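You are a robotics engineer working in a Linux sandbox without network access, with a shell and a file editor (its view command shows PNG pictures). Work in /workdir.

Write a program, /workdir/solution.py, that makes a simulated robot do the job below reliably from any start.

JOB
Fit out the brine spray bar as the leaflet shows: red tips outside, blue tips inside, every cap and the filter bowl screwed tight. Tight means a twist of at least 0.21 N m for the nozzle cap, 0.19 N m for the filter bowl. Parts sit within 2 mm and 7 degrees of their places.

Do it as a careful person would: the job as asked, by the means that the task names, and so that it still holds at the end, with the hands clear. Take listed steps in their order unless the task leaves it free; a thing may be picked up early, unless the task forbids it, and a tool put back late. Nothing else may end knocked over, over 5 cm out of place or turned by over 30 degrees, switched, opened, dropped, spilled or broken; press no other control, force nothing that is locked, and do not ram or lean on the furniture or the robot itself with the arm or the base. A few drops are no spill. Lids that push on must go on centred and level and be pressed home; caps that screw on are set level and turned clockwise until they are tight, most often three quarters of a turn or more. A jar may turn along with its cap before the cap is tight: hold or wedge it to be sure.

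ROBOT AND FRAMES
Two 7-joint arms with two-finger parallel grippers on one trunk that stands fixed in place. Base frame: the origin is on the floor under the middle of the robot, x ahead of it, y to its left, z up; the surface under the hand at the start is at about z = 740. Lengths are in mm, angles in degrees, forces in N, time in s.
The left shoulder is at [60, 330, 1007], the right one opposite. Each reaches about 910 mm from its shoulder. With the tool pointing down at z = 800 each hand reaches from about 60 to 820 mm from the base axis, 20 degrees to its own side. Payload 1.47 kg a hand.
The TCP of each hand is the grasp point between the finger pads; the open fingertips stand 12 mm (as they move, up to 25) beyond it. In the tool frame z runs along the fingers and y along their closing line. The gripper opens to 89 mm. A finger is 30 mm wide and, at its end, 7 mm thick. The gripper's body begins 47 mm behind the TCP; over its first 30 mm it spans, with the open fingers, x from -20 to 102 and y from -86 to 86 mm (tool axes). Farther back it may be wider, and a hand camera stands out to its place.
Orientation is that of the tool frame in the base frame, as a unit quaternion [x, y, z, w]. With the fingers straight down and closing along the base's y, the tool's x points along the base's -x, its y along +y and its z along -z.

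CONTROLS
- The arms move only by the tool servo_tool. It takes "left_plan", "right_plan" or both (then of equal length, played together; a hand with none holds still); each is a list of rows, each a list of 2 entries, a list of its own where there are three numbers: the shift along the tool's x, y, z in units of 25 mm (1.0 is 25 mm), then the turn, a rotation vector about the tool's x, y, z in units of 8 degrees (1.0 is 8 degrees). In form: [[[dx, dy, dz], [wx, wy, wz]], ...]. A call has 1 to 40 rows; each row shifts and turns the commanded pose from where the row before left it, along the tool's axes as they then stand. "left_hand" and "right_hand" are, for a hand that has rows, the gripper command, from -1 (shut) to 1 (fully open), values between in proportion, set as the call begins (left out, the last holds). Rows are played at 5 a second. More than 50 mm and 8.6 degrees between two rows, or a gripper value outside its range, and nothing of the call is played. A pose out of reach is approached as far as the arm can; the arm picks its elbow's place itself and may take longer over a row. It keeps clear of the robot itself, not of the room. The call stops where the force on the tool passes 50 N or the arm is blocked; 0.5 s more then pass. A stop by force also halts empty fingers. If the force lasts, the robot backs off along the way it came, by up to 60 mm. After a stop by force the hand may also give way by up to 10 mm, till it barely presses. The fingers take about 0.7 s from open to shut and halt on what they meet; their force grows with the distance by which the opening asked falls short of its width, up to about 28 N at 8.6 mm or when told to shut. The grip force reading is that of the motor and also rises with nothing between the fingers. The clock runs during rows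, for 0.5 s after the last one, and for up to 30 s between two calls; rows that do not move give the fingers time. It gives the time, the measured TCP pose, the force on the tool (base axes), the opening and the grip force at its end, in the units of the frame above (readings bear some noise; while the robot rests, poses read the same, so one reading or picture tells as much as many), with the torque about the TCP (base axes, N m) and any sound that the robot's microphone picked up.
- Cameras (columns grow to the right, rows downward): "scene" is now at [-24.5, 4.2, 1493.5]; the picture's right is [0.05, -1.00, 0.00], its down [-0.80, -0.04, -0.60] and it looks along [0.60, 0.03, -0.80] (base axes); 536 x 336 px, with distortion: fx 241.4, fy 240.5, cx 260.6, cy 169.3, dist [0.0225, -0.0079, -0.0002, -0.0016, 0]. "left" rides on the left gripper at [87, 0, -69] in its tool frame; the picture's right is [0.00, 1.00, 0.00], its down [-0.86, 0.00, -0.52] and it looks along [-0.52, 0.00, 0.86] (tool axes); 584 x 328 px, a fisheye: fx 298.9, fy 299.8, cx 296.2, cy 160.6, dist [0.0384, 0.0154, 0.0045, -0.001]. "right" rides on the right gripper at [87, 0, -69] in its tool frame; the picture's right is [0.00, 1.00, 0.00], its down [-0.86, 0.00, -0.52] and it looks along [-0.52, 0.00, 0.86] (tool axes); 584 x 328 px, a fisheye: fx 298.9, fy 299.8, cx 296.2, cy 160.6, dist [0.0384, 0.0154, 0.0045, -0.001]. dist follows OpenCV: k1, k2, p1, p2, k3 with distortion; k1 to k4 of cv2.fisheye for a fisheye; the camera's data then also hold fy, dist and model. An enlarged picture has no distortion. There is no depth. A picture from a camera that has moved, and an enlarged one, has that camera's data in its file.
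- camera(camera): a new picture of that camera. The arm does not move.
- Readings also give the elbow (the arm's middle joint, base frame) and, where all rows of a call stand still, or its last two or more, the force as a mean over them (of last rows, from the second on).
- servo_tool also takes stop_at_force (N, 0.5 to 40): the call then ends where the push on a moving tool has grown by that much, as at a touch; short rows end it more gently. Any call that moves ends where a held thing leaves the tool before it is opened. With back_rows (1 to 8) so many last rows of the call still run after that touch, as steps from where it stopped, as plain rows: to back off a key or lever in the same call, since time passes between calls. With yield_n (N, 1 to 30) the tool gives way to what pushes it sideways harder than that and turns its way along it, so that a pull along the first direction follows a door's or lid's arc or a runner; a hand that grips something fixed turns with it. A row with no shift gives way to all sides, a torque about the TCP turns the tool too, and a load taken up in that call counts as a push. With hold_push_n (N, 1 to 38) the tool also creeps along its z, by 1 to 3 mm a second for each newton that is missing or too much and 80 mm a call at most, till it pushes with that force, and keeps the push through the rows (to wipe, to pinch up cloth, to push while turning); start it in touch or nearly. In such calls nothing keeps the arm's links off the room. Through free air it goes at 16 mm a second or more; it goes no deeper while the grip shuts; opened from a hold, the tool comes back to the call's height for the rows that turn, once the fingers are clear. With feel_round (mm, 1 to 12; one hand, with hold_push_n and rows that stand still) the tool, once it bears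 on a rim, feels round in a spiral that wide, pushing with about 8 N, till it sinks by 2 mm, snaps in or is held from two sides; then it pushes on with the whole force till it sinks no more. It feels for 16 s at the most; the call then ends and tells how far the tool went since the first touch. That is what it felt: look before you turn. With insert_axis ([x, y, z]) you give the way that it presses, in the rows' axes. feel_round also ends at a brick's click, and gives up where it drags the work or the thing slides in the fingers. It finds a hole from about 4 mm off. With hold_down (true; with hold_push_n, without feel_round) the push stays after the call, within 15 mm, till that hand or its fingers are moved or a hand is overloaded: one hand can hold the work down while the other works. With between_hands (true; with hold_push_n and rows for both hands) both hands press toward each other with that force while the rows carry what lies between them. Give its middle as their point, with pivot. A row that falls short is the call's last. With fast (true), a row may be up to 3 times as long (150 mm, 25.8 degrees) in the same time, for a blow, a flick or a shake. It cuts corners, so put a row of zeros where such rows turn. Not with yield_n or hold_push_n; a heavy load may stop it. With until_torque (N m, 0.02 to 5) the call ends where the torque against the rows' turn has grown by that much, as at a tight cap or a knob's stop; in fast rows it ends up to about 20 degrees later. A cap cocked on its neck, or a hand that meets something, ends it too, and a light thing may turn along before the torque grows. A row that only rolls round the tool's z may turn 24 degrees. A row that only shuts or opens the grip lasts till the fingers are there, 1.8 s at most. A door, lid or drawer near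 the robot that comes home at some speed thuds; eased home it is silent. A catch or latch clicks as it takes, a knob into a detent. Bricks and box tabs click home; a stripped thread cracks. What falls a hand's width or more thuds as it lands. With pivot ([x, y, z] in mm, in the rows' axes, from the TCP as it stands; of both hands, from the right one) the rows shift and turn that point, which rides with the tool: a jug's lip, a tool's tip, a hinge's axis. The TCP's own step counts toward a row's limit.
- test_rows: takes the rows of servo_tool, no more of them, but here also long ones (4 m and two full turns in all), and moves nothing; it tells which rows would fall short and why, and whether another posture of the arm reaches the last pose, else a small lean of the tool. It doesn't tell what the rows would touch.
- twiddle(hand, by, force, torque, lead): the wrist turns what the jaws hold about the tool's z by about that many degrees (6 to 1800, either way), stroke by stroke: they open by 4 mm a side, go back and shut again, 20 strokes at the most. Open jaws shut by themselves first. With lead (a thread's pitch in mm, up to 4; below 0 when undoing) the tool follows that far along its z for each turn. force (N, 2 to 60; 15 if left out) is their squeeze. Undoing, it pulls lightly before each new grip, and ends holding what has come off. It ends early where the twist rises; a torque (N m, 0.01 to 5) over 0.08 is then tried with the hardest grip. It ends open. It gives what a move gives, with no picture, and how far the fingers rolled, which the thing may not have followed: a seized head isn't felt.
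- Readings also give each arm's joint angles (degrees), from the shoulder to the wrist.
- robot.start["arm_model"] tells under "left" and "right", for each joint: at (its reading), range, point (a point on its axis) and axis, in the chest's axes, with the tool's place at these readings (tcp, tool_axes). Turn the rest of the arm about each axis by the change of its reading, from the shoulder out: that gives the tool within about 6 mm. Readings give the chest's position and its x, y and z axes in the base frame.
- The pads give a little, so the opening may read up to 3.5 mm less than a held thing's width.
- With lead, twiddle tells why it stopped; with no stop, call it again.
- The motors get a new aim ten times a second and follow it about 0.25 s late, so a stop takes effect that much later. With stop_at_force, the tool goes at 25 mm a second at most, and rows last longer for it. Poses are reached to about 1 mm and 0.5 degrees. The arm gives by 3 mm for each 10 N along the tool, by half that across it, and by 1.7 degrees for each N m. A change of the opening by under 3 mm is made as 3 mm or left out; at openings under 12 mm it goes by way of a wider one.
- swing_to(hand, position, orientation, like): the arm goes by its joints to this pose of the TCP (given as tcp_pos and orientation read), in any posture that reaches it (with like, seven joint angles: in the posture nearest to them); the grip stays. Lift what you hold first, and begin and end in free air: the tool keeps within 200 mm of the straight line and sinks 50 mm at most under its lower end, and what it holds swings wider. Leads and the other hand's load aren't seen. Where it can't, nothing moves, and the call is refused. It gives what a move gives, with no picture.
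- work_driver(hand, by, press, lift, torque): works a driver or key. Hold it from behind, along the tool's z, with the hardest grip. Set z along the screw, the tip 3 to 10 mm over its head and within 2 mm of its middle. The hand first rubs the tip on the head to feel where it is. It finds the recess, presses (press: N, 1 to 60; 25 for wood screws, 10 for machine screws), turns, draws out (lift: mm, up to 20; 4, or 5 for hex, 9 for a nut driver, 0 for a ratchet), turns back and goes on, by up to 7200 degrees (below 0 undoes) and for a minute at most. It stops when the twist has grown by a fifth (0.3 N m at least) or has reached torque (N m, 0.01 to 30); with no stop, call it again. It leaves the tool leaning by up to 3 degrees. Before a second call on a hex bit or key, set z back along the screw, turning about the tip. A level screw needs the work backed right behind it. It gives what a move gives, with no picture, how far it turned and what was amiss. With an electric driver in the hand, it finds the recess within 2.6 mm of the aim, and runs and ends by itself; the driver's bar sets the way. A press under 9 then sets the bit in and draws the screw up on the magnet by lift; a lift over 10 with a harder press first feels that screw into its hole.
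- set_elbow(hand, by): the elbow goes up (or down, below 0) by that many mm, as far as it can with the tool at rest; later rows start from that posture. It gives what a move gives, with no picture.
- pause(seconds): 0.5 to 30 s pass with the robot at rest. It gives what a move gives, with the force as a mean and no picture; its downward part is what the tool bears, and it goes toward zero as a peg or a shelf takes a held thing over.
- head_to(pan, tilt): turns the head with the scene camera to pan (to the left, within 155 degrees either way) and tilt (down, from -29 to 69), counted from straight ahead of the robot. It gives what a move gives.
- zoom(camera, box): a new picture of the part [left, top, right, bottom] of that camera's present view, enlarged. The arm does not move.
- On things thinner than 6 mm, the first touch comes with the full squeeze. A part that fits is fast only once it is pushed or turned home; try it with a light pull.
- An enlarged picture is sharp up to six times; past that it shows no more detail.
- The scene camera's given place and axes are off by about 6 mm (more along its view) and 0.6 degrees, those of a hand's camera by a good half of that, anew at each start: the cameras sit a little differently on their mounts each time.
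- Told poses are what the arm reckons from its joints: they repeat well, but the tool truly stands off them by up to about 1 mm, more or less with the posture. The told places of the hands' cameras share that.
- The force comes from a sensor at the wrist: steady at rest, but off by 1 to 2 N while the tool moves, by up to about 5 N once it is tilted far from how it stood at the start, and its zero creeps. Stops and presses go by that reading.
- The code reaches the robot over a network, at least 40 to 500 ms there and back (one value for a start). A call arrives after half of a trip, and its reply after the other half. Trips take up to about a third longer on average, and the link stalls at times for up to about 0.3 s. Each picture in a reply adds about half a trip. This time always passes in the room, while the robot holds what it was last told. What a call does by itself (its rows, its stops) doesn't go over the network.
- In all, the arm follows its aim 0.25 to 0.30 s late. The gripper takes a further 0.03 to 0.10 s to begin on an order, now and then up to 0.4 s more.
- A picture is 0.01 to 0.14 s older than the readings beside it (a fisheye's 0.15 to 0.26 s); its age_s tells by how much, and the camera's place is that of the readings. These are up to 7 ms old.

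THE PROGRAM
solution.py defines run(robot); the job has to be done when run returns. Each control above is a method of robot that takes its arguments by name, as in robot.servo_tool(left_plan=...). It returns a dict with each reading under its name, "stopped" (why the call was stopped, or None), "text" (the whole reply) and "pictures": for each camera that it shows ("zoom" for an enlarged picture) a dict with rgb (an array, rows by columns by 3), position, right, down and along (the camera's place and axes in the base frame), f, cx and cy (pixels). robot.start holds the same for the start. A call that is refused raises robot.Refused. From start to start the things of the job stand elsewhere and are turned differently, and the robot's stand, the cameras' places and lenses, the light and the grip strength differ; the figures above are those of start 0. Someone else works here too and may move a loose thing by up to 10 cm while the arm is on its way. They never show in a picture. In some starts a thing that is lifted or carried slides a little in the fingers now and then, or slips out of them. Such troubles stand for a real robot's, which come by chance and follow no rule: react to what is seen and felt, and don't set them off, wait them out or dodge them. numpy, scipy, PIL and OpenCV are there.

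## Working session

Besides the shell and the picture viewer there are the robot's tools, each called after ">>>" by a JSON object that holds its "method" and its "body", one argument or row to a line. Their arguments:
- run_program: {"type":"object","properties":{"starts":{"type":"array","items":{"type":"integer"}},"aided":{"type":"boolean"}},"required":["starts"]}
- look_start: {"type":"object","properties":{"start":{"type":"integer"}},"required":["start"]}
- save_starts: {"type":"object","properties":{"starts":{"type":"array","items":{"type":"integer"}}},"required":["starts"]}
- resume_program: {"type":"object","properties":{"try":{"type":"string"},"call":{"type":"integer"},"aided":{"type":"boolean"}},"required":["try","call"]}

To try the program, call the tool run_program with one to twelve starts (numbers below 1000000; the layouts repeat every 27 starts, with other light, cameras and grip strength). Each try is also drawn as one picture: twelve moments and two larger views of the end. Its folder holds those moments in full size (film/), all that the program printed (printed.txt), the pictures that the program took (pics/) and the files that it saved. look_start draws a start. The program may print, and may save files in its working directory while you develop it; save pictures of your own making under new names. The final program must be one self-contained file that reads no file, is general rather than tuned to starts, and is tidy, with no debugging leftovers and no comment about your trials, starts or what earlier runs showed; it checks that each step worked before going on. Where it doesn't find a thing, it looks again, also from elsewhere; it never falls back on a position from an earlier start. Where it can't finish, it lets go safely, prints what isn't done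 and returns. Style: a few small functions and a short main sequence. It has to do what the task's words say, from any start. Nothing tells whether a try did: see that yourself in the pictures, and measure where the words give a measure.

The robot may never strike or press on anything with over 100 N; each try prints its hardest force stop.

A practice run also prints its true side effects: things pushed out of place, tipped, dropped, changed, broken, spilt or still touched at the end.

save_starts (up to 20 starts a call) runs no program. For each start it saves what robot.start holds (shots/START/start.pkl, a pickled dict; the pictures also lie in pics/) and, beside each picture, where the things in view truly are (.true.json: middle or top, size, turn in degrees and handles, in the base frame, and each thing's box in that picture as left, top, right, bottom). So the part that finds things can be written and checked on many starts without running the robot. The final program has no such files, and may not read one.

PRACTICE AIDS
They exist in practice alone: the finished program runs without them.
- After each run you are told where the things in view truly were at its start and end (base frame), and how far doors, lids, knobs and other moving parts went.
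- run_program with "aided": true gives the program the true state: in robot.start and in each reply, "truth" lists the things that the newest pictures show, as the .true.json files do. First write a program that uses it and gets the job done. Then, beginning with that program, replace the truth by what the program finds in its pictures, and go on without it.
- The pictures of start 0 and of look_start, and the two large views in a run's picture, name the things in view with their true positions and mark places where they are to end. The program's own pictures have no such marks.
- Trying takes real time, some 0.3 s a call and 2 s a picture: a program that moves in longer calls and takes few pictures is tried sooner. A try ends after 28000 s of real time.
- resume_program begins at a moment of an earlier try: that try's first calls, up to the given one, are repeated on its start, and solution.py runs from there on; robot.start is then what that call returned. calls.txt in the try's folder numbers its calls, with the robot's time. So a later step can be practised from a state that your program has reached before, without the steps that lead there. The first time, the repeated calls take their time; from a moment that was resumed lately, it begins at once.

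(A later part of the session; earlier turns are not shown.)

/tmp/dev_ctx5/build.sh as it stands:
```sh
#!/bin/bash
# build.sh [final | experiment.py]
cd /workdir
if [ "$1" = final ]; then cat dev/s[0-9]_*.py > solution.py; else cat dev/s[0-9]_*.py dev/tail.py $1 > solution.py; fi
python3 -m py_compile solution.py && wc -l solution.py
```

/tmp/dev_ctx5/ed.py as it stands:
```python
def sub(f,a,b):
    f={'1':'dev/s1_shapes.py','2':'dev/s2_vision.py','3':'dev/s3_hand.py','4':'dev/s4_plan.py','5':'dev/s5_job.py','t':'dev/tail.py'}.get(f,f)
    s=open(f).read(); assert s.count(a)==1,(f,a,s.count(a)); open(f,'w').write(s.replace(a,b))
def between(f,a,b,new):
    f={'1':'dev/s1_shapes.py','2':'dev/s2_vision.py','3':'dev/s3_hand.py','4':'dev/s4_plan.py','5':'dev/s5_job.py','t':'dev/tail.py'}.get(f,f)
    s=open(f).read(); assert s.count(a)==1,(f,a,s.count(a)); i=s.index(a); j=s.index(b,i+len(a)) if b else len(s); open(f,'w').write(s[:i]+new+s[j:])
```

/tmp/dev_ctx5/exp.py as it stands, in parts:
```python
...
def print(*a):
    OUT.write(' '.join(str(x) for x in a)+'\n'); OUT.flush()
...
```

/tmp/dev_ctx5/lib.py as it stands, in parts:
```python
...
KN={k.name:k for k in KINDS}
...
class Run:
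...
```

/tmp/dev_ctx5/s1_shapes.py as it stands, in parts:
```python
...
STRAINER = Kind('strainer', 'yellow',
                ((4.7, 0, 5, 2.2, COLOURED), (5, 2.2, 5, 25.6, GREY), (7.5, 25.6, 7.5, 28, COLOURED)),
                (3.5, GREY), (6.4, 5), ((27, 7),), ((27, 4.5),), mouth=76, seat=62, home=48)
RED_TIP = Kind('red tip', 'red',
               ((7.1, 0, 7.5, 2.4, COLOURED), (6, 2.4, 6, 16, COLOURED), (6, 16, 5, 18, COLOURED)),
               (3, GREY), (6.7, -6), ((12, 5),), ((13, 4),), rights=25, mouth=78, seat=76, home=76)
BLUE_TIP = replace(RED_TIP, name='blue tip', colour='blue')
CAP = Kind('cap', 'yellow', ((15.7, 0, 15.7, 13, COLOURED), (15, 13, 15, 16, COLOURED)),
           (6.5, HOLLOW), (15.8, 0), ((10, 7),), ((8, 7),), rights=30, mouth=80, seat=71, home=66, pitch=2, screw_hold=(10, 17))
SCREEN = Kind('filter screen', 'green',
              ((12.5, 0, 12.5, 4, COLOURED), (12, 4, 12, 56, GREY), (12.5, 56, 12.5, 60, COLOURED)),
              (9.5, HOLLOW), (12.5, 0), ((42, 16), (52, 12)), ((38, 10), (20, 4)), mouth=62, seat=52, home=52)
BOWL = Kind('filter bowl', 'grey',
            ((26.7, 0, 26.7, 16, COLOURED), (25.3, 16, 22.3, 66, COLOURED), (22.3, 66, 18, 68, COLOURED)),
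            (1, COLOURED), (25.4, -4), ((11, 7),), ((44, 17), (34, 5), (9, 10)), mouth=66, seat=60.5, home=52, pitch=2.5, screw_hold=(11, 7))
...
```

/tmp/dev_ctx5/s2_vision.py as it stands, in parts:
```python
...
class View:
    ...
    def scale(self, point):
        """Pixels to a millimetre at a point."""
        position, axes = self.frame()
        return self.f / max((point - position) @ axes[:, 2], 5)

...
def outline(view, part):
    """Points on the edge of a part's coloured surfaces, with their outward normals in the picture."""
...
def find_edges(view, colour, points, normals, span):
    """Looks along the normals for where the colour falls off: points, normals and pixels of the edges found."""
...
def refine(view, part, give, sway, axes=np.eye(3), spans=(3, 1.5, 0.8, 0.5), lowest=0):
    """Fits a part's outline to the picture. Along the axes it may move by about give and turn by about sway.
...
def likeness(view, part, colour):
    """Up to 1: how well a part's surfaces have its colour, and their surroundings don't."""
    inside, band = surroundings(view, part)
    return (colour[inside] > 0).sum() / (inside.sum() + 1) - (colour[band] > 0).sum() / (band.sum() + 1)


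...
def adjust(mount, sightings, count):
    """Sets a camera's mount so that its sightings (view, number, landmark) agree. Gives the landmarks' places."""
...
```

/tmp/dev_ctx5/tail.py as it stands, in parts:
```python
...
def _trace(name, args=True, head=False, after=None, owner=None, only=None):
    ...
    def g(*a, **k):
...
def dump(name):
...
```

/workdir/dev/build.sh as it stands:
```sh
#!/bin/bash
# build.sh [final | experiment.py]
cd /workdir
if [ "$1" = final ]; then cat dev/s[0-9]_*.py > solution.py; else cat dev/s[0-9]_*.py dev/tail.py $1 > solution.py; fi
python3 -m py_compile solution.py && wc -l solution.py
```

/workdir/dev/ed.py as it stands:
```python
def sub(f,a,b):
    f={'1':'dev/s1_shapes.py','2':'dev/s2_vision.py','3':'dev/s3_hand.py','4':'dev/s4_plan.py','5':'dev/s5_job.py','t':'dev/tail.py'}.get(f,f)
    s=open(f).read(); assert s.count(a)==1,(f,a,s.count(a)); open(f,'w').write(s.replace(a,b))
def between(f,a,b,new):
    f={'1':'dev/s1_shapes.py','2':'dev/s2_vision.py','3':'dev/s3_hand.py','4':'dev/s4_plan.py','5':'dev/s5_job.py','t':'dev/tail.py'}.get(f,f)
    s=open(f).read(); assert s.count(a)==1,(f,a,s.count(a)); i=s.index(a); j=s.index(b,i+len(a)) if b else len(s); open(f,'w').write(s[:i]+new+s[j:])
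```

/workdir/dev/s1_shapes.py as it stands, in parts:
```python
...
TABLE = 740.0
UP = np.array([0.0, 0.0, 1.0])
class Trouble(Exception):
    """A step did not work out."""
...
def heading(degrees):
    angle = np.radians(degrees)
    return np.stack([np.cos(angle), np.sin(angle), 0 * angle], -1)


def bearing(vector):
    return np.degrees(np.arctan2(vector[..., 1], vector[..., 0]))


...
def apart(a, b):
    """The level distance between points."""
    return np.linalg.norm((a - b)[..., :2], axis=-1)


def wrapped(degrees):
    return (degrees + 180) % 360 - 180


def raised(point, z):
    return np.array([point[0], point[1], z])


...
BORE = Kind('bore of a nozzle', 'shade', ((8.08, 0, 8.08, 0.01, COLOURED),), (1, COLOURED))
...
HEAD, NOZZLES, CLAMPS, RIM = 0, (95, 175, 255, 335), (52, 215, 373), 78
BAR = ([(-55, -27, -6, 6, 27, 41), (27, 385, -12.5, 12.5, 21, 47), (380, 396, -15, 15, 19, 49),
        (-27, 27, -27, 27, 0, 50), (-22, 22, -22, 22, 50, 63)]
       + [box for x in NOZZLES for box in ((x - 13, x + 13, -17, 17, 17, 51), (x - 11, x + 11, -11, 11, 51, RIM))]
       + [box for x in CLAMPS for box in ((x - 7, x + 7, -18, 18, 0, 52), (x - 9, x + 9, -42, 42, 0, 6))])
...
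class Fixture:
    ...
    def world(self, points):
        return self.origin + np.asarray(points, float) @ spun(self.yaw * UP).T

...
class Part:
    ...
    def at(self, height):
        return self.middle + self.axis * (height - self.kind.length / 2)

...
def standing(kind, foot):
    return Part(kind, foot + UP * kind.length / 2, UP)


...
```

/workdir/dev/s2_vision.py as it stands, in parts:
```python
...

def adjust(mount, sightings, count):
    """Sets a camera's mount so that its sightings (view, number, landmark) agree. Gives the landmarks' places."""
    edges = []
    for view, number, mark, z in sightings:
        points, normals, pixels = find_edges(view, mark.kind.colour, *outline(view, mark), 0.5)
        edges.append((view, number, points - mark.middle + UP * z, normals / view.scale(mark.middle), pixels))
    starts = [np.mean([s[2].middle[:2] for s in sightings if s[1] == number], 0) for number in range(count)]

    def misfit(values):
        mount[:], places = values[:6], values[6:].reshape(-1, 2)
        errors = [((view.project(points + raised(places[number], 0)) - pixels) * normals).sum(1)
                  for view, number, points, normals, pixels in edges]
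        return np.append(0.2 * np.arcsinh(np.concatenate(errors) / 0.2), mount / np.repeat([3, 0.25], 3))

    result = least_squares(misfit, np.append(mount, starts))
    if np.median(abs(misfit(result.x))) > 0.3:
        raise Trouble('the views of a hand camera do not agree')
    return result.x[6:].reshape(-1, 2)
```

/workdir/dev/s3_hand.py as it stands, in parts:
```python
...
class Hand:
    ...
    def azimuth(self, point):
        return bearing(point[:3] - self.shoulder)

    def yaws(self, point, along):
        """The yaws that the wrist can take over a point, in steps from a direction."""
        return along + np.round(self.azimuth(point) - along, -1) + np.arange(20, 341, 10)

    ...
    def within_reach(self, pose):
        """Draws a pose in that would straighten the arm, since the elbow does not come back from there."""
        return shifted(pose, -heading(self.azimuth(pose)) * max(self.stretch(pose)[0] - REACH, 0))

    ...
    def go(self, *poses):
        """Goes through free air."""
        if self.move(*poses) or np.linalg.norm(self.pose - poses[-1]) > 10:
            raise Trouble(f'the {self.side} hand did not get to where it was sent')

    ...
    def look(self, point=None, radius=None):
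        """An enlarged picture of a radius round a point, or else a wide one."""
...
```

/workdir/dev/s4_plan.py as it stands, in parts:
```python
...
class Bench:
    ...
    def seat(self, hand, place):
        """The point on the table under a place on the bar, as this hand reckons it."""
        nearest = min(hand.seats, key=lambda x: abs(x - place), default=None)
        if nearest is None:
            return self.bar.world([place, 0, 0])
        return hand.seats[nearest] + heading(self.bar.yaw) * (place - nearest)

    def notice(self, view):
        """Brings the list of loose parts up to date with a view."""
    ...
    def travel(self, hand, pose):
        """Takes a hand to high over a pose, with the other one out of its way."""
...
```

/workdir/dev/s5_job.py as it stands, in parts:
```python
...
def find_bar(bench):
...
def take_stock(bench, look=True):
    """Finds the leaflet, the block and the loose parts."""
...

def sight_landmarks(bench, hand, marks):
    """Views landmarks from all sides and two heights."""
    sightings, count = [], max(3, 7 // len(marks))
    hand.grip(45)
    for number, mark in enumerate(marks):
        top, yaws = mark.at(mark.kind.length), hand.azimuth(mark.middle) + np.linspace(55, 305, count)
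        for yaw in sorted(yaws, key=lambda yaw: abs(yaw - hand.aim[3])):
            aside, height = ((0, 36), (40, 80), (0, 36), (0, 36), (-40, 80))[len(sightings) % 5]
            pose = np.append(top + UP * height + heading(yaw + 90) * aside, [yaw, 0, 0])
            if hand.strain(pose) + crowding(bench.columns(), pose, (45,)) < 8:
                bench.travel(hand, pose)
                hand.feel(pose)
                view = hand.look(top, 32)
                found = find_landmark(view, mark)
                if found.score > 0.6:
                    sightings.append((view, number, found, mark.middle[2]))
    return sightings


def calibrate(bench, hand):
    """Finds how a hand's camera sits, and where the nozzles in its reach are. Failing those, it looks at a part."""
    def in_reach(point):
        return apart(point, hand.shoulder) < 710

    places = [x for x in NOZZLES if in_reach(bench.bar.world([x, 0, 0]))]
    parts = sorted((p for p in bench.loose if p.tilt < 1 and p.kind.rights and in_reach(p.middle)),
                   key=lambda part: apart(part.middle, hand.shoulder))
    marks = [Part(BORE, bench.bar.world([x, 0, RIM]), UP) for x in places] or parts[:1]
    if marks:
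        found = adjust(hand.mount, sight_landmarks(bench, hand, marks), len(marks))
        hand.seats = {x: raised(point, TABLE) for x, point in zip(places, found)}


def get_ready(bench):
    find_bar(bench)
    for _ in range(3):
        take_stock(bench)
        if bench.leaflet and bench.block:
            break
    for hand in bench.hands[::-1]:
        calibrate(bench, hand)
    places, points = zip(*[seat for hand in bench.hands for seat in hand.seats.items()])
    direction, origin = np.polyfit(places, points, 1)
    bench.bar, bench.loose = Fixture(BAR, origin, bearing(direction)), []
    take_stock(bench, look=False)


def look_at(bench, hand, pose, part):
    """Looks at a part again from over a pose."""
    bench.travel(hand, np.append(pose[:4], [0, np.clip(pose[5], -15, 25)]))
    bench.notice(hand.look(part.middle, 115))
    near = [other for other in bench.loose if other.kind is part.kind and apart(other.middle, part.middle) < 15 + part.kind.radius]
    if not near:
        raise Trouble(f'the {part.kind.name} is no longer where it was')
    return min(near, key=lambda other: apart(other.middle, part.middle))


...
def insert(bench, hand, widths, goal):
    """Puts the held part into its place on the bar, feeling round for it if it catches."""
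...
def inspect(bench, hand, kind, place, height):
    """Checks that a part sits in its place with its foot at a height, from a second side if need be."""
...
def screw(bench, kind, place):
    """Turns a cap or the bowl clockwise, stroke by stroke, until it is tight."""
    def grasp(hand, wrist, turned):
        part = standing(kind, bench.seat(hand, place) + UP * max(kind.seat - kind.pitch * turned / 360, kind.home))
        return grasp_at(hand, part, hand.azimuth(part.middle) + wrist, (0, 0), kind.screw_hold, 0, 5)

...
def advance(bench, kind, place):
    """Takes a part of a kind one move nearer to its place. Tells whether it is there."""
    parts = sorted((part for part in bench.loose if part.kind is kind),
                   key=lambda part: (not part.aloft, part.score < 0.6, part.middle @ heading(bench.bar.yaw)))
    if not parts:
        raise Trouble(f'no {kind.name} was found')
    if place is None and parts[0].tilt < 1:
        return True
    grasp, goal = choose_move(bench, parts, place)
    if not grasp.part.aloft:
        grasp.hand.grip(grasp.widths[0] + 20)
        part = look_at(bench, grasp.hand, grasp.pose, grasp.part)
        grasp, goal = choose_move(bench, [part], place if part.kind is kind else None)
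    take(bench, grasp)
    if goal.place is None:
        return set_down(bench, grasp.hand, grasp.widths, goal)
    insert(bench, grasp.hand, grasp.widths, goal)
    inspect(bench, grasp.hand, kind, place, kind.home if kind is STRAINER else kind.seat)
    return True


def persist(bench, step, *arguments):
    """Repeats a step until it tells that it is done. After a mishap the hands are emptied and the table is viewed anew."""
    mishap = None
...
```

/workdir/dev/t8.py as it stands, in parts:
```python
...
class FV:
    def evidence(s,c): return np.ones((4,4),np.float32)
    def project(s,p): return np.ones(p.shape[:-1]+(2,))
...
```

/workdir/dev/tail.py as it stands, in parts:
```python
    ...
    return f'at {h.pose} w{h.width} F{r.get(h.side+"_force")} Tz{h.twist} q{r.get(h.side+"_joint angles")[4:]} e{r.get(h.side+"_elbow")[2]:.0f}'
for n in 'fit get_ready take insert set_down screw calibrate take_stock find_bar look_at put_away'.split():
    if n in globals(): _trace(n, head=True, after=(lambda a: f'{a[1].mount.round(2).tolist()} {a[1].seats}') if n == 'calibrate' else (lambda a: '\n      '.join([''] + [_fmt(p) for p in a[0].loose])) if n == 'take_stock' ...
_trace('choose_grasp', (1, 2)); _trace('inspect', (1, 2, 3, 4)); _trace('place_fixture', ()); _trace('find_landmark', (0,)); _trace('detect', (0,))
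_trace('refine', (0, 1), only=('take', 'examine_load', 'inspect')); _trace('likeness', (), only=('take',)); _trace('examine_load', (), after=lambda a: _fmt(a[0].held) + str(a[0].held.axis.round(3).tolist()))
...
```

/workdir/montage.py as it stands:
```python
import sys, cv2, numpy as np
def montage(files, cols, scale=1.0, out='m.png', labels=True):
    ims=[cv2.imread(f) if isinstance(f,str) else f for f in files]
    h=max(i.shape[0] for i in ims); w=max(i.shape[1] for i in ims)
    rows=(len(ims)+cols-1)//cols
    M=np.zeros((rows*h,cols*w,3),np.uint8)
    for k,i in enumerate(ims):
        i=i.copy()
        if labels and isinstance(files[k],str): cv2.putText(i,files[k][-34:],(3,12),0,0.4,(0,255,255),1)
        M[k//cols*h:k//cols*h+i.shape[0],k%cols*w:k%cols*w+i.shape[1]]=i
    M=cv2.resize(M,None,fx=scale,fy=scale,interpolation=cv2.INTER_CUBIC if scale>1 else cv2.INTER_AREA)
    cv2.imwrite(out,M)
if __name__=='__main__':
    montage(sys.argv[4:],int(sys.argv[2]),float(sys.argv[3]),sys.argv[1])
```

```bash
cd /workdir; cat > /tmp/e.py <<'EOF'
import sys; sys.path.insert(0,'dev')
from ed import *
sub('3', "np.linalg.norm(self.pose - poses[-1]) > 10:", "np.linalg.norm(self.pose - self.within_reach(poses[-1])) > 10:")
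sub('5', '''def sight_landmarks(''', '''def search(bench, kind, place):
    """Goes over the table closely, outward from a place on the bar, until a part of a kind shows."""
    points = bench.bar.world(list(product(range(-200, 551, 150), (55, -70, -200), [0])))
    for point in sorted(points, key=lambda point: apart(point, bench.bar.world([place or 0, -70, 0]))):
        if any(part.kind is kind for part in bench.loose):
            return
        hand = min(bench.hands, key=lambda hand: apart(hand.shoulder, point))
        yaw = min(hand.yaws(point, bench.bar.yaw), key=lambda yaw: abs(wrapped(yaw - bench.bar.yaw - 180 * bench.surveys)))
        bench.travel(hand, np.append(point + 150 * UP, [yaw, 0, 0]))
        bench.notice(hand.look(point, 115))


def sight_landmarks(''')
between('5', "    marks = [Part(BORE", "def look_at(", '''    marks = [Part(BORE, bench.bar.world([x, 0, RIM]), UP) for x in places] or parts[:1]
    hand.mount[:], hand.seats = 0, {}
    if marks:
        found = adjust(hand.mount, sight_landmarks(bench, hand, marks))
        hand.seats = {x: raised(found[number], TABLE) for number, x in enumerate(places) if number in found}


def get_ready(bench):
    """Finds everything on the table, and measures the cameras and the bar."""
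    find_bar(bench)
    for _ in range(3):
        take_stock(bench)
        if bench.leaflet and bench.block:
            break
    for hand in bench.hands[::-1]:
        calibrate(bench, hand)
    seats = [seat for hand in bench.hands for seat in hand.seats.items()]
    if len(dict(seats)) < 3:
        raise Trouble('the nozzles were not found')
    direction, origin = np.polyfit(*zip(*seats), 1)
    bench.bar, bench.loose = Fixture(BAR, origin, bearing(direction)), []
    take_stock(bench, look=False)
    return True


''')
between('2', "def adjust(", None, '''def adjust(mount, sightings):
    """Sets a camera's mount so that its sightings (view, number, landmark, height) agree. Gives each number's place."""
    if len(sightings) < 4:
        raise Trouble('a hand camera saw too few landmarks')
    edges, starts = [], {number: mark.middle[:2] for _, number, mark, _ in sightings}
    for view, number, mark, z in sightings:
        points, normals, pixels = find_edges(view, mark.kind.colour, *outline(view, mark), 0.5)
        edges.append((view, number, points - mark.middle + UP * z, normals / view.scale(mark.middle), pixels))

    def places(values):
        return dict(zip(starts, values[6:].reshape(-1, 2)))

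    def misfit(values):
        mount[:] = values[:6]
        errors = [((view.project(points + raised(places(values)[number], 0)) - pixels) * normals).sum(1)
                  for view, number, points, normals, pixels in edges]
        return np.append(0.2 * np.arcsinh(np.concatenate(errors) / 0.2), mount / np.repeat([3, 0.25], 3))

    best = least_squares(misfit, np.append(mount, list(starts.values()))).x
    if np.median(abs(misfit(best))) > 0.3:
        raise Trouble('the views of a hand camera do not agree')
    return places(best)
''')
sub('5', '''    parts = sorted((part for part in bench.loose if part.kind is kind),
''', '''    search(bench, kind, place)
    parts = sorted((part for part in bench.loose if part.kind is kind),
''')
sub('5', '''    insert(bench, grasp.hand, grasp.widths, goal)
''', '''    try:
        insert(bench, grasp.hand, grasp.widths, goal)
    except Trouble:
        if grasp.hand.held:
            raise
        print(f'The {kind.name} left the fingers early; looking whether it fell into its place.')
''')
sub('5', "        get_ready(bench)\n", "        persist(bench, get_ready)\n")
sub('t', "'fit get_ready take insert set_down screw calibrate take_stock find_bar look_at put_away'", "'fit get_ready take insert set_down screw calibrate take_stock find_bar look_at put_away'")
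sub('t', "_trace('choose_grasp', (1, 2));", "_trace('choose_grasp', (1, 2), after=lambda a: dump(0) or '');")
EOF
python3 /tmp/e.py; grep -n "inspect" runs/021_start0/log.txt | cut -c1-100 | head -30; cat dev/t5.py | head -20
```

```text
90: 137    242   inspect left strainer 95 48 -> None  
110: 169    282   inspect left strainer 175 48 -> None  
135: 204    393   inspect right strainer 255 48 -> None  
176: 269    496   inspect right strainer 335 48 -> None  
196: 301    535   inspect right red tip 95 76 -> None  
216: 333    574   inspect right red tip 335 76 -> None  
236: 365    614   inspect right blue tip 175 76 -> None  
256: 397    653   inspect right blue tip 255 76 -> None  
278: 431    712   inspect left cap 95 71 -> None  
290: 462    807   inspect left cap 95 66 -> None  
310: 494    850   inspect left cap 175 71 -> None  
322: 525    947   inspect left cap 175 66 -> None  
344: 559   1009   inspect right cap 255 71 -> None  
356: 590   1108   inspect right cap 255 66 -> None  
378: 623   1156   inspect right cap 335 71 -> None  
390: 654   1249   inspect right cap 335 66 -> None  
441: 722   1353   inspect left filter screen 0 52 -> None  
461: 753   1394   inspect left filter bowl 0 60.50 -> None  
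476: 788   1504   inspect left filter bowl 0 52 -> None  
import sys,re; sys.path.insert(0,'dev')
from lib import *
def parse(s):
    m=re.match(r'<(.*?) (\[.*?\]) t(\S+) b(\S+)',s); t,b=np.radians(float(m[3])),float(m[4])
    return Part(KN[m[1]],np.array(eval(m[2])),heading(b)*np.sin(t)+UP*np.cos(t))
def refs(r):
    out={}
    for l in open(r.dir+'/log.txt'):
        m=re.search(r'refine V(\d+) (<.*?>) -> (<.*?>)',l)
        if m and int(m[1]) not in out: out[int(m[1])]=(parse(m[2]),parse(m[3]))
    return out
def rings(v,p,size=24,px=400):
    im=bgr(v); c=v.project(p.middle); k=px/(size*v.scale(p.middle))
    M=np.array([[k,0,px/2-k*c[0]],[0,k,px/2-k*c[1]]]); im=cv2.warpAffine(im,M,(px,px),flags=cv2.INTER_CUBIC)
    for rr,h in {q[i:i+2] for q in p.kind.pieces for i in (0,2)}|{(p.kind.disc[0],p.kind.length)}:
        for u in v.project(p.ring(rr,h,36))@M[:,:2].T+M[:,2]: cv2.circle(im,tuple(np.rint(u*16).astype(int)),14,(0,255,255) if p.kind.colour!='yellow' else (255,0,255),-1,cv2.LINE_AA,4)
    return im
if __name__=='__main__':
    r=Run('018_start5'); R=refs(r); print([(n,R[n][0].kind.name[:3]) for n in R])
    ims=[rings(r.view(n),R[n][i],s) for n,i,s in ((299,1,27),(309,0,27),(341,0,27),(484,1,42),(494,0,42),(404,0,42))]
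```

```bash
cd /workdir; cat > /tmp/a.py <<'EOF'
import sys,re; sys.path.insert(0,'dev')
from lib import *
for name in ('021_start0','021_start1','021_start2','021_start3','021_start5','021_start7'):
    r=Run(name); out=[]
    for l in open(r.dir+'/log.txt'):
        m=re.match(r'\s*(\d+).*inspect (\w+) (strainer|red tip|blue tip|filter screen|filter bowl) (\d+) (\S+) -> None',l)
        if not m or m[5]=='52' and 'bowl' in m[3]: continue
        n,side,kind,place=int(m[1]),m[2],KN[m[3]],int(m[4]); v=r.view(n); h=r.last['hands'][side=='right']; near=min(h['seats'],key=lambda x:abs(x-place)); seat=h['seats'][near]+heading(r.last['bar'].yaw)*(place-near)
        for nxt in {STRAINER:[RED_TIP,BLUE_TIP],RED_TIP:[CAP],BLUE_TIP:[CAP],SCREEN:[BOWL],BOWL:[BOWL]}[kind]:
            e=standing(nxt,seat+UP*nxt.seat); lowest=0 if nxt.pitch else TABLE+nxt.mouth-1
            f=refine(v,e,(.4,.4,3),(4,4,4),lowest=lowest); g=refine(v,e,(2,2,4),(12,12,12),spans=(8,4,2,1,.5,.5),lowest=lowest)
            out.append(f'{kind.name[:3]}{nxt.name[-4:]} {f.score:.2f}/{g.score:.2f}/{likeness(v,g,v.evidence(nxt.colour)):.1f}')
    print(name,'; '.join(out))
EOF
python3 /tmp/a.py
```

```text
021_start0 str tip 0.26/0.00/0.0; str tip 0.09/0.00/0.0; str tip 0.31/0.55/0.0; str tip 0.08/0.31/0.0; str tip 0.19/0.56/0.0; str tip 0.22/0.00/0.0; str tip 0.38/0.00/-0.0; str tip 0.19/0.26/0.0; redcap 0.00/0.00/0.0; redcap 0.00/0.12/0.0; blucap 0.00/0.12/0.0; blucap 0.00/0.16/-0.0; filbowl 0.70/0.71/0.0; filbowl 0.99/0.99/0.8
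021_start1 str tip 0.26/0.63/0.0; str tip 0.10/0.00/0.0; str tip 0.27/0.00/0.0; str tip 0.20/0.00/0.0; str tip 0.14/0.00/0.0; str tip 0.25/0.43/0.0; str tip 0.15/0.00/0.0; str tip 0.14/0.00/0.0; redcap 0.00/0.22/-0.0; redcap 0.00/0.32/-0.0; blucap 0.00/0.00/0.0; blucap 0.00/0.11/0.0; filbowl 0.52/0.42/-0.0; filbowl 0.91/0.98/0.8
021_start2 str tip 0.29/0.69/0.0; str tip 0.26/0.00/0.0; str tip 0.39/0.00/0.0; str tip 0.23/0.00/0.0; str tip 0.26/0.24/0.0; str tip 0.25/0.32/0.0; str tip 0.34/0.55/0.0; str tip 0.09/0.33/0.0; redcap 0.00/0.00/-0.0; redcap 0.00/0.00/-0.0; blucap 0.00/0.00/0.0; blucap 0.00/0.00/0.0; filbowl 0.54/0.57/0.1; filbowl 0.96/0.96/0.5
021_start3 str tip 0.30/0.32/0.0; str tip 0.23/0.00/0.0; str tip 0.41/0.00/0.0; str tip 0.17/0.00/0.0; str tip 0.42/0.54/0.0; str tip 0.17/0.28/0.0; str tip 0.22/0.54/0.0; str tip 0.32/0.36/0.0; redcap 0.00/0.00/0.0; redcap 0.00/0.00/-0.0; blucap 0.00/0.00/0.0; blucap 0.00/0.27/0.0; filbowl 0.41/0.67/-0.1; filbowl 0.96/0.90/0.9
021_start5 str tip 0.31/0.25/0.0; str tip 0.19/0.00/0.0; str tip 0.23/0.00/0.0; str tip 0.06/0.24/0.0; str tip 0.28/0.40/0.0; str tip 0.24/0.32/0.0; str tip 0.30/0.39/0.0; str tip 0.16/0.28/0.0; redcap 0.00/0.20/0.0; redcap 0.00/0.05/-0.0; blucap 0.00/0.00/-0.1; blucap 0.00/0.07/-0.0; filbowl 0.52/0.36/0.1; filbowl 0.93/0.95/0.9
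021_start7 str tip 0.16/0.14/0.0; str tip 0.14/0.62/0.0; str tip 0.17/0.34/0.0; str tip 0.26/0.67/0.0; str tip 0.16/0.12/0.0; str tip 0.15/0.20/0.0; str tip 0.14/0.12/0.0; str tip 0.11/0.68/0.0; redcap 0.00/0.00/-0.0; redcap 0.00/0.08/0.0; blucap 0.00/0.00/0.0; blucap 0.01/0.00/0.0; filbowl 0.50/0.53/0.1; filbowl 0.91/0.98/0.9
```

```bash
cd /workdir; cat > /tmp/a.py <<'EOF'
import sys,re; sys.path.insert(0,'dev')
from lib import *
from collections import defaultdict
D=defaultdict(list)
for name in ('021_start0','021_start1','021_start2','021_start3','021_start4','021_start5','021_start7'):
    r=Run(name)
    for l in open(r.dir+'/log.txt'):
        m=re.match(r'\s*(\d+).*inspect (\w+) (strainer|red tip|blue tip|cap|filter screen|filter bowl) (\d+) (\S+) -> None',l)
        if not m: continue
        n,side,kind,place=int(m[1]),m[2],KN[m[3]],int(m[4]); v=r.view(n); h=r.last['hands'][side=='right']; near=min(h['seats'],key=lambda x:abs(x-place)); seat=h['seats'][near]+heading(r.last['bar'].yaw)*(place-near)
        e=standing(kind,seat+UP*float(m[5])); lowest=0 if kind.pitch else TABLE+kind.mouth-1
        f=refine(v,e,(.4,.4,3),(4,4,4),lowest=lowest); D[kind.name+m[5]].append((f.score,likeness(v,f,v.evidence(kind.colour)),f.tilt,f.middle[2]-e.middle[2]))
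for k,v in D.items(): v=np.array(v); print(k,len(v),'min',v.min(0),'med',np.median(v,0),'max',v.max(0))
EOF
python3 /tmp/a.py
```

```text
strainer48 28 min [ 0.    0.73  0.39 -3.36] med [0.92 0.83 1.96 0.31] max [ 1.    0.87 10.06  2.99]
red tip76 14 min [ 0.95  0.95  0.51 -2.38] med [0.98 0.97 1.2  0.73] max [1.   0.99 3.23 1.83]
blue tip76 14 min [ 0.95  0.7   0.13 -1.44] med [0.98 0.95 0.69 0.33] max [1.   0.98 1.75 1.82]
cap71 27 min [ 0.49  0.52  0.43 -2.21] med [0.79 0.89 1.49 0.74] max [1.   0.93 3.02 1.5 ]
cap66 26 min [ 0.36  0.54  0.58 -2.56] med [0.72 0.83 1.66 0.85] max [0.93 0.87 2.81 1.75]
filter screen52 6 min [ 0.88  0.42  0.2  -0.33] med [0.94 0.7  1.79 0.08] max [1.   0.82 3.15 0.73]
filter bowl60.50 6 min [ 0.91  0.49  0.88 -0.18] med [0.94 0.84 1.76 0.26] max [0.99 0.94 3.49 0.45]
filter bowl52 6 min [0.9  0.41 1.08 0.88] med [0.97 0.75 1.54 1.45] max [1.   0.84 4.35 1.58]
```

```bash
cd /workdir; cat > /tmp/e.py <<'EOF'
import sys; sys.path.insert(0,'dev')
from ed import *
between('5', "def inspect(", "def screw(", '''def inspect(bench, hand, kind, place, height):
    """Checks that a part sits in its place with its foot at a height, from a second side if need be."""
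    def seen(part):
        alike = likeness(view, part, view.evidence(kind.colour))
        return alike > 0.25 and alike + part.score > 1

    expected, lowest = standing(kind, bench.seat(hand, place) + UP * height), 0 if kind.pitch else TABLE + kind.mouth - 1
    for last in (False, True):
        view = hand.look(expected.middle, 20 + kind.length * 0.6)
        found = refine(view, expected, (0.4, 0.4, 3), (4, 4, 4), lowest=lowest)
        if seen(found) and found.tilt < 5.5 and abs(found.middle[2] - expected.middle[2]) < 1.5 + kind.pitch:
            return
        if not last:
            yaw = min(hand.azimuth(expected.middle) + np.array([120, 240]), key=lambda yaw: -abs(yaw - hand.aim[3]))
            bench.travel(hand, np.append(expected.at(kind.length + 35), [yaw, 0, 0]))
    found = refine(view, expected, (2, 2, 4), (12, 12, 12), spans=(8, 4, 2, 1, 0.5, 0.5), lowest=lowest)
    if seen(found) and not any(apart(part.middle, found.middle) < 10 for part in bench.fitted if part.kind is kind):
        bench.loose.append(found)
    raise Trouble(f'the {kind.name} does not sit in its place')


''')
EOF
python3 /tmp/e.py; grep -B3 -A0 "inspect" runs/021_start*/log.txt | grep "refine" | grep -E "t([5-9]|1[0-9])\.[0-9] b|s0\.[0-4]" | cut -c1-220 | sed 's/  */ /g' | head -20; dev/build.sh
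```

```text
runs/021_start0/log.txt- 137 242 refine V137 <strainer [599.75, 24.89, 802.0] t0.0 b0 s0.00> -> <strainer [599.81, 24.79, 802.81] t0.7 b-16 s1.00> 
runs/021_start0/log.txt- 169 282 refine V169 <strainer [599.88, -55.28, 802.0] t0.0 b0 s0.00> -> <strainer [599.88, -55.23, 802.46] t0.7 b49 s1.00> 
runs/021_start0/log.txt- 204 393 refine V204 <strainer [600.07, -136.03, 802.0] t0.0 b0 s0.00> -> <strainer [600.11, -135.95, 802.13] t0.5 b27 s1.00> 
runs/021_start0/log.txt- 269 496 refine V269 <strainer [599.55, -216.04, 802.0] t0.0 b0 s0.00> -> <strainer [599.63, -216.07, 802.87] t0.5 b-70 s1.00> 
runs/021_start0/log.txt- 301 535 refine V301 <red tip [599.91, 23.77, 825.0] t0.0 b0 s0.00> -> <red tip [600.64, 23.71, 824.42] t1.3 b49 s1.00> 
runs/021_start0/log.txt- 333 574 refine V333 <red tip [599.55, -216.04, 825.0] t0.0 b0 s0.00> -> <red tip [599.99, -216.19, 824.96] t1.0 b53 s1.00> 
runs/021_start0/log.txt- 365 614 refine V365 <blue tip [600.22, -56.38, 825.0] t0.0 b0 s0.00> -> <blue tip [600.63, -56.44, 824.72] t0.9 b47 s0.99> 
runs/021_start0/log.txt- 397 653 refine V397 <blue tip [600.07, -136.03, 825.0] t0.0 b0 s0.00> -> <blue tip [600.2, -135.98, 824.67] t0.7 b40 s0.98> 
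runs/021_start0/log.txt- 431 712 refine V431 <cap [599.75, 24.89, 819.0] t0.0 b0 s0.00> -> <cap [599.77, 24.89, 819.19] t0.9 b5 s0.93> 
runs/021_start0/log.txt- 462 807 refine V462 <cap [599.75, 24.89, 814.0] t0.0 b0 s0.00> -> <cap [599.82, 24.87, 813.97] t1.7 b-138 s0.96> 
runs/021_start0/log.txt- 494 850 refine V494 <cap [599.88, -55.28, 819.0] t0.0 b0 s0.00> -> <cap [599.47, -55.06, 819.39] t0.5 b112 s0.93> 
runs/021_start0/log.txt- 525 947 refine V525 <cap [599.88, -55.28, 814.0] t0.0 b0 s0.00> -> <cap [599.85, -55.3, 814.12] t1.4 b48 s0.91> 
runs/021_start0/log.txt- 559 1009 refine V559 <cap [600.07, -136.03, 819.0] t0.0 b0 s0.00> -> <cap [599.99, -136.32, 818.96] t2.3 b-117 s0.91> 
runs/021_start0/log.txt- 590 1108 refine V590 <cap [600.07, -136.03, 814.0] t0.0 b0 s0.00> -> <cap [600.08, -136.24, 813.63] t1.3 b125 s0.82> 
runs/021_start0/log.txt- 623 1156 refine V623 <cap [599.55, -216.04, 819.0] t0.0 b0 s0.00> -> <cap [599.77, -216.11, 818.92] t2.1 b-18 s0.93> 
runs/021_start0/log.txt- 654 1249 refine V654 <cap [599.55, -216.04, 814.0] t0.0 b0 s0.00> -> <cap [599.55, -216.06, 813.74] t1.9 b80 s0.84> 
runs/021_start0/log.txt- 722 1353 refine V722 <filter screen [599.86, 119.89, 822.0] t0.0 b0 s0.00> -> <filter screen [599.87, 120.1, 822.51] t0.7 b97 s0.92> 
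runs/021_start0/log.txt- 753 1394 refine V753 <filter bowl [599.86, 119.89, 834.5] t0.0 b0 s0.00> -> <filter bowl [599.87, 119.85, 834.67] t0.5 b-73 s0.98> 
runs/021_start0/log.txt- 788 1504 refine V788 <filter bowl [599.86, 119.89, 826.0] t0.0 b0 s0.00> -> <filter bowl [599.85, 119.8, 827.06] t0.4 b-60 s0.97> 
runs/021_start1/log.txt- 140 249 refine V140 <strainer [599.93, 74.86, 802.0] t0.0 b0 s0.00> -> <strainer [599.97, 74.78, 802.89] t0.3 b-36 s1.00> 
1441 solution.py
```

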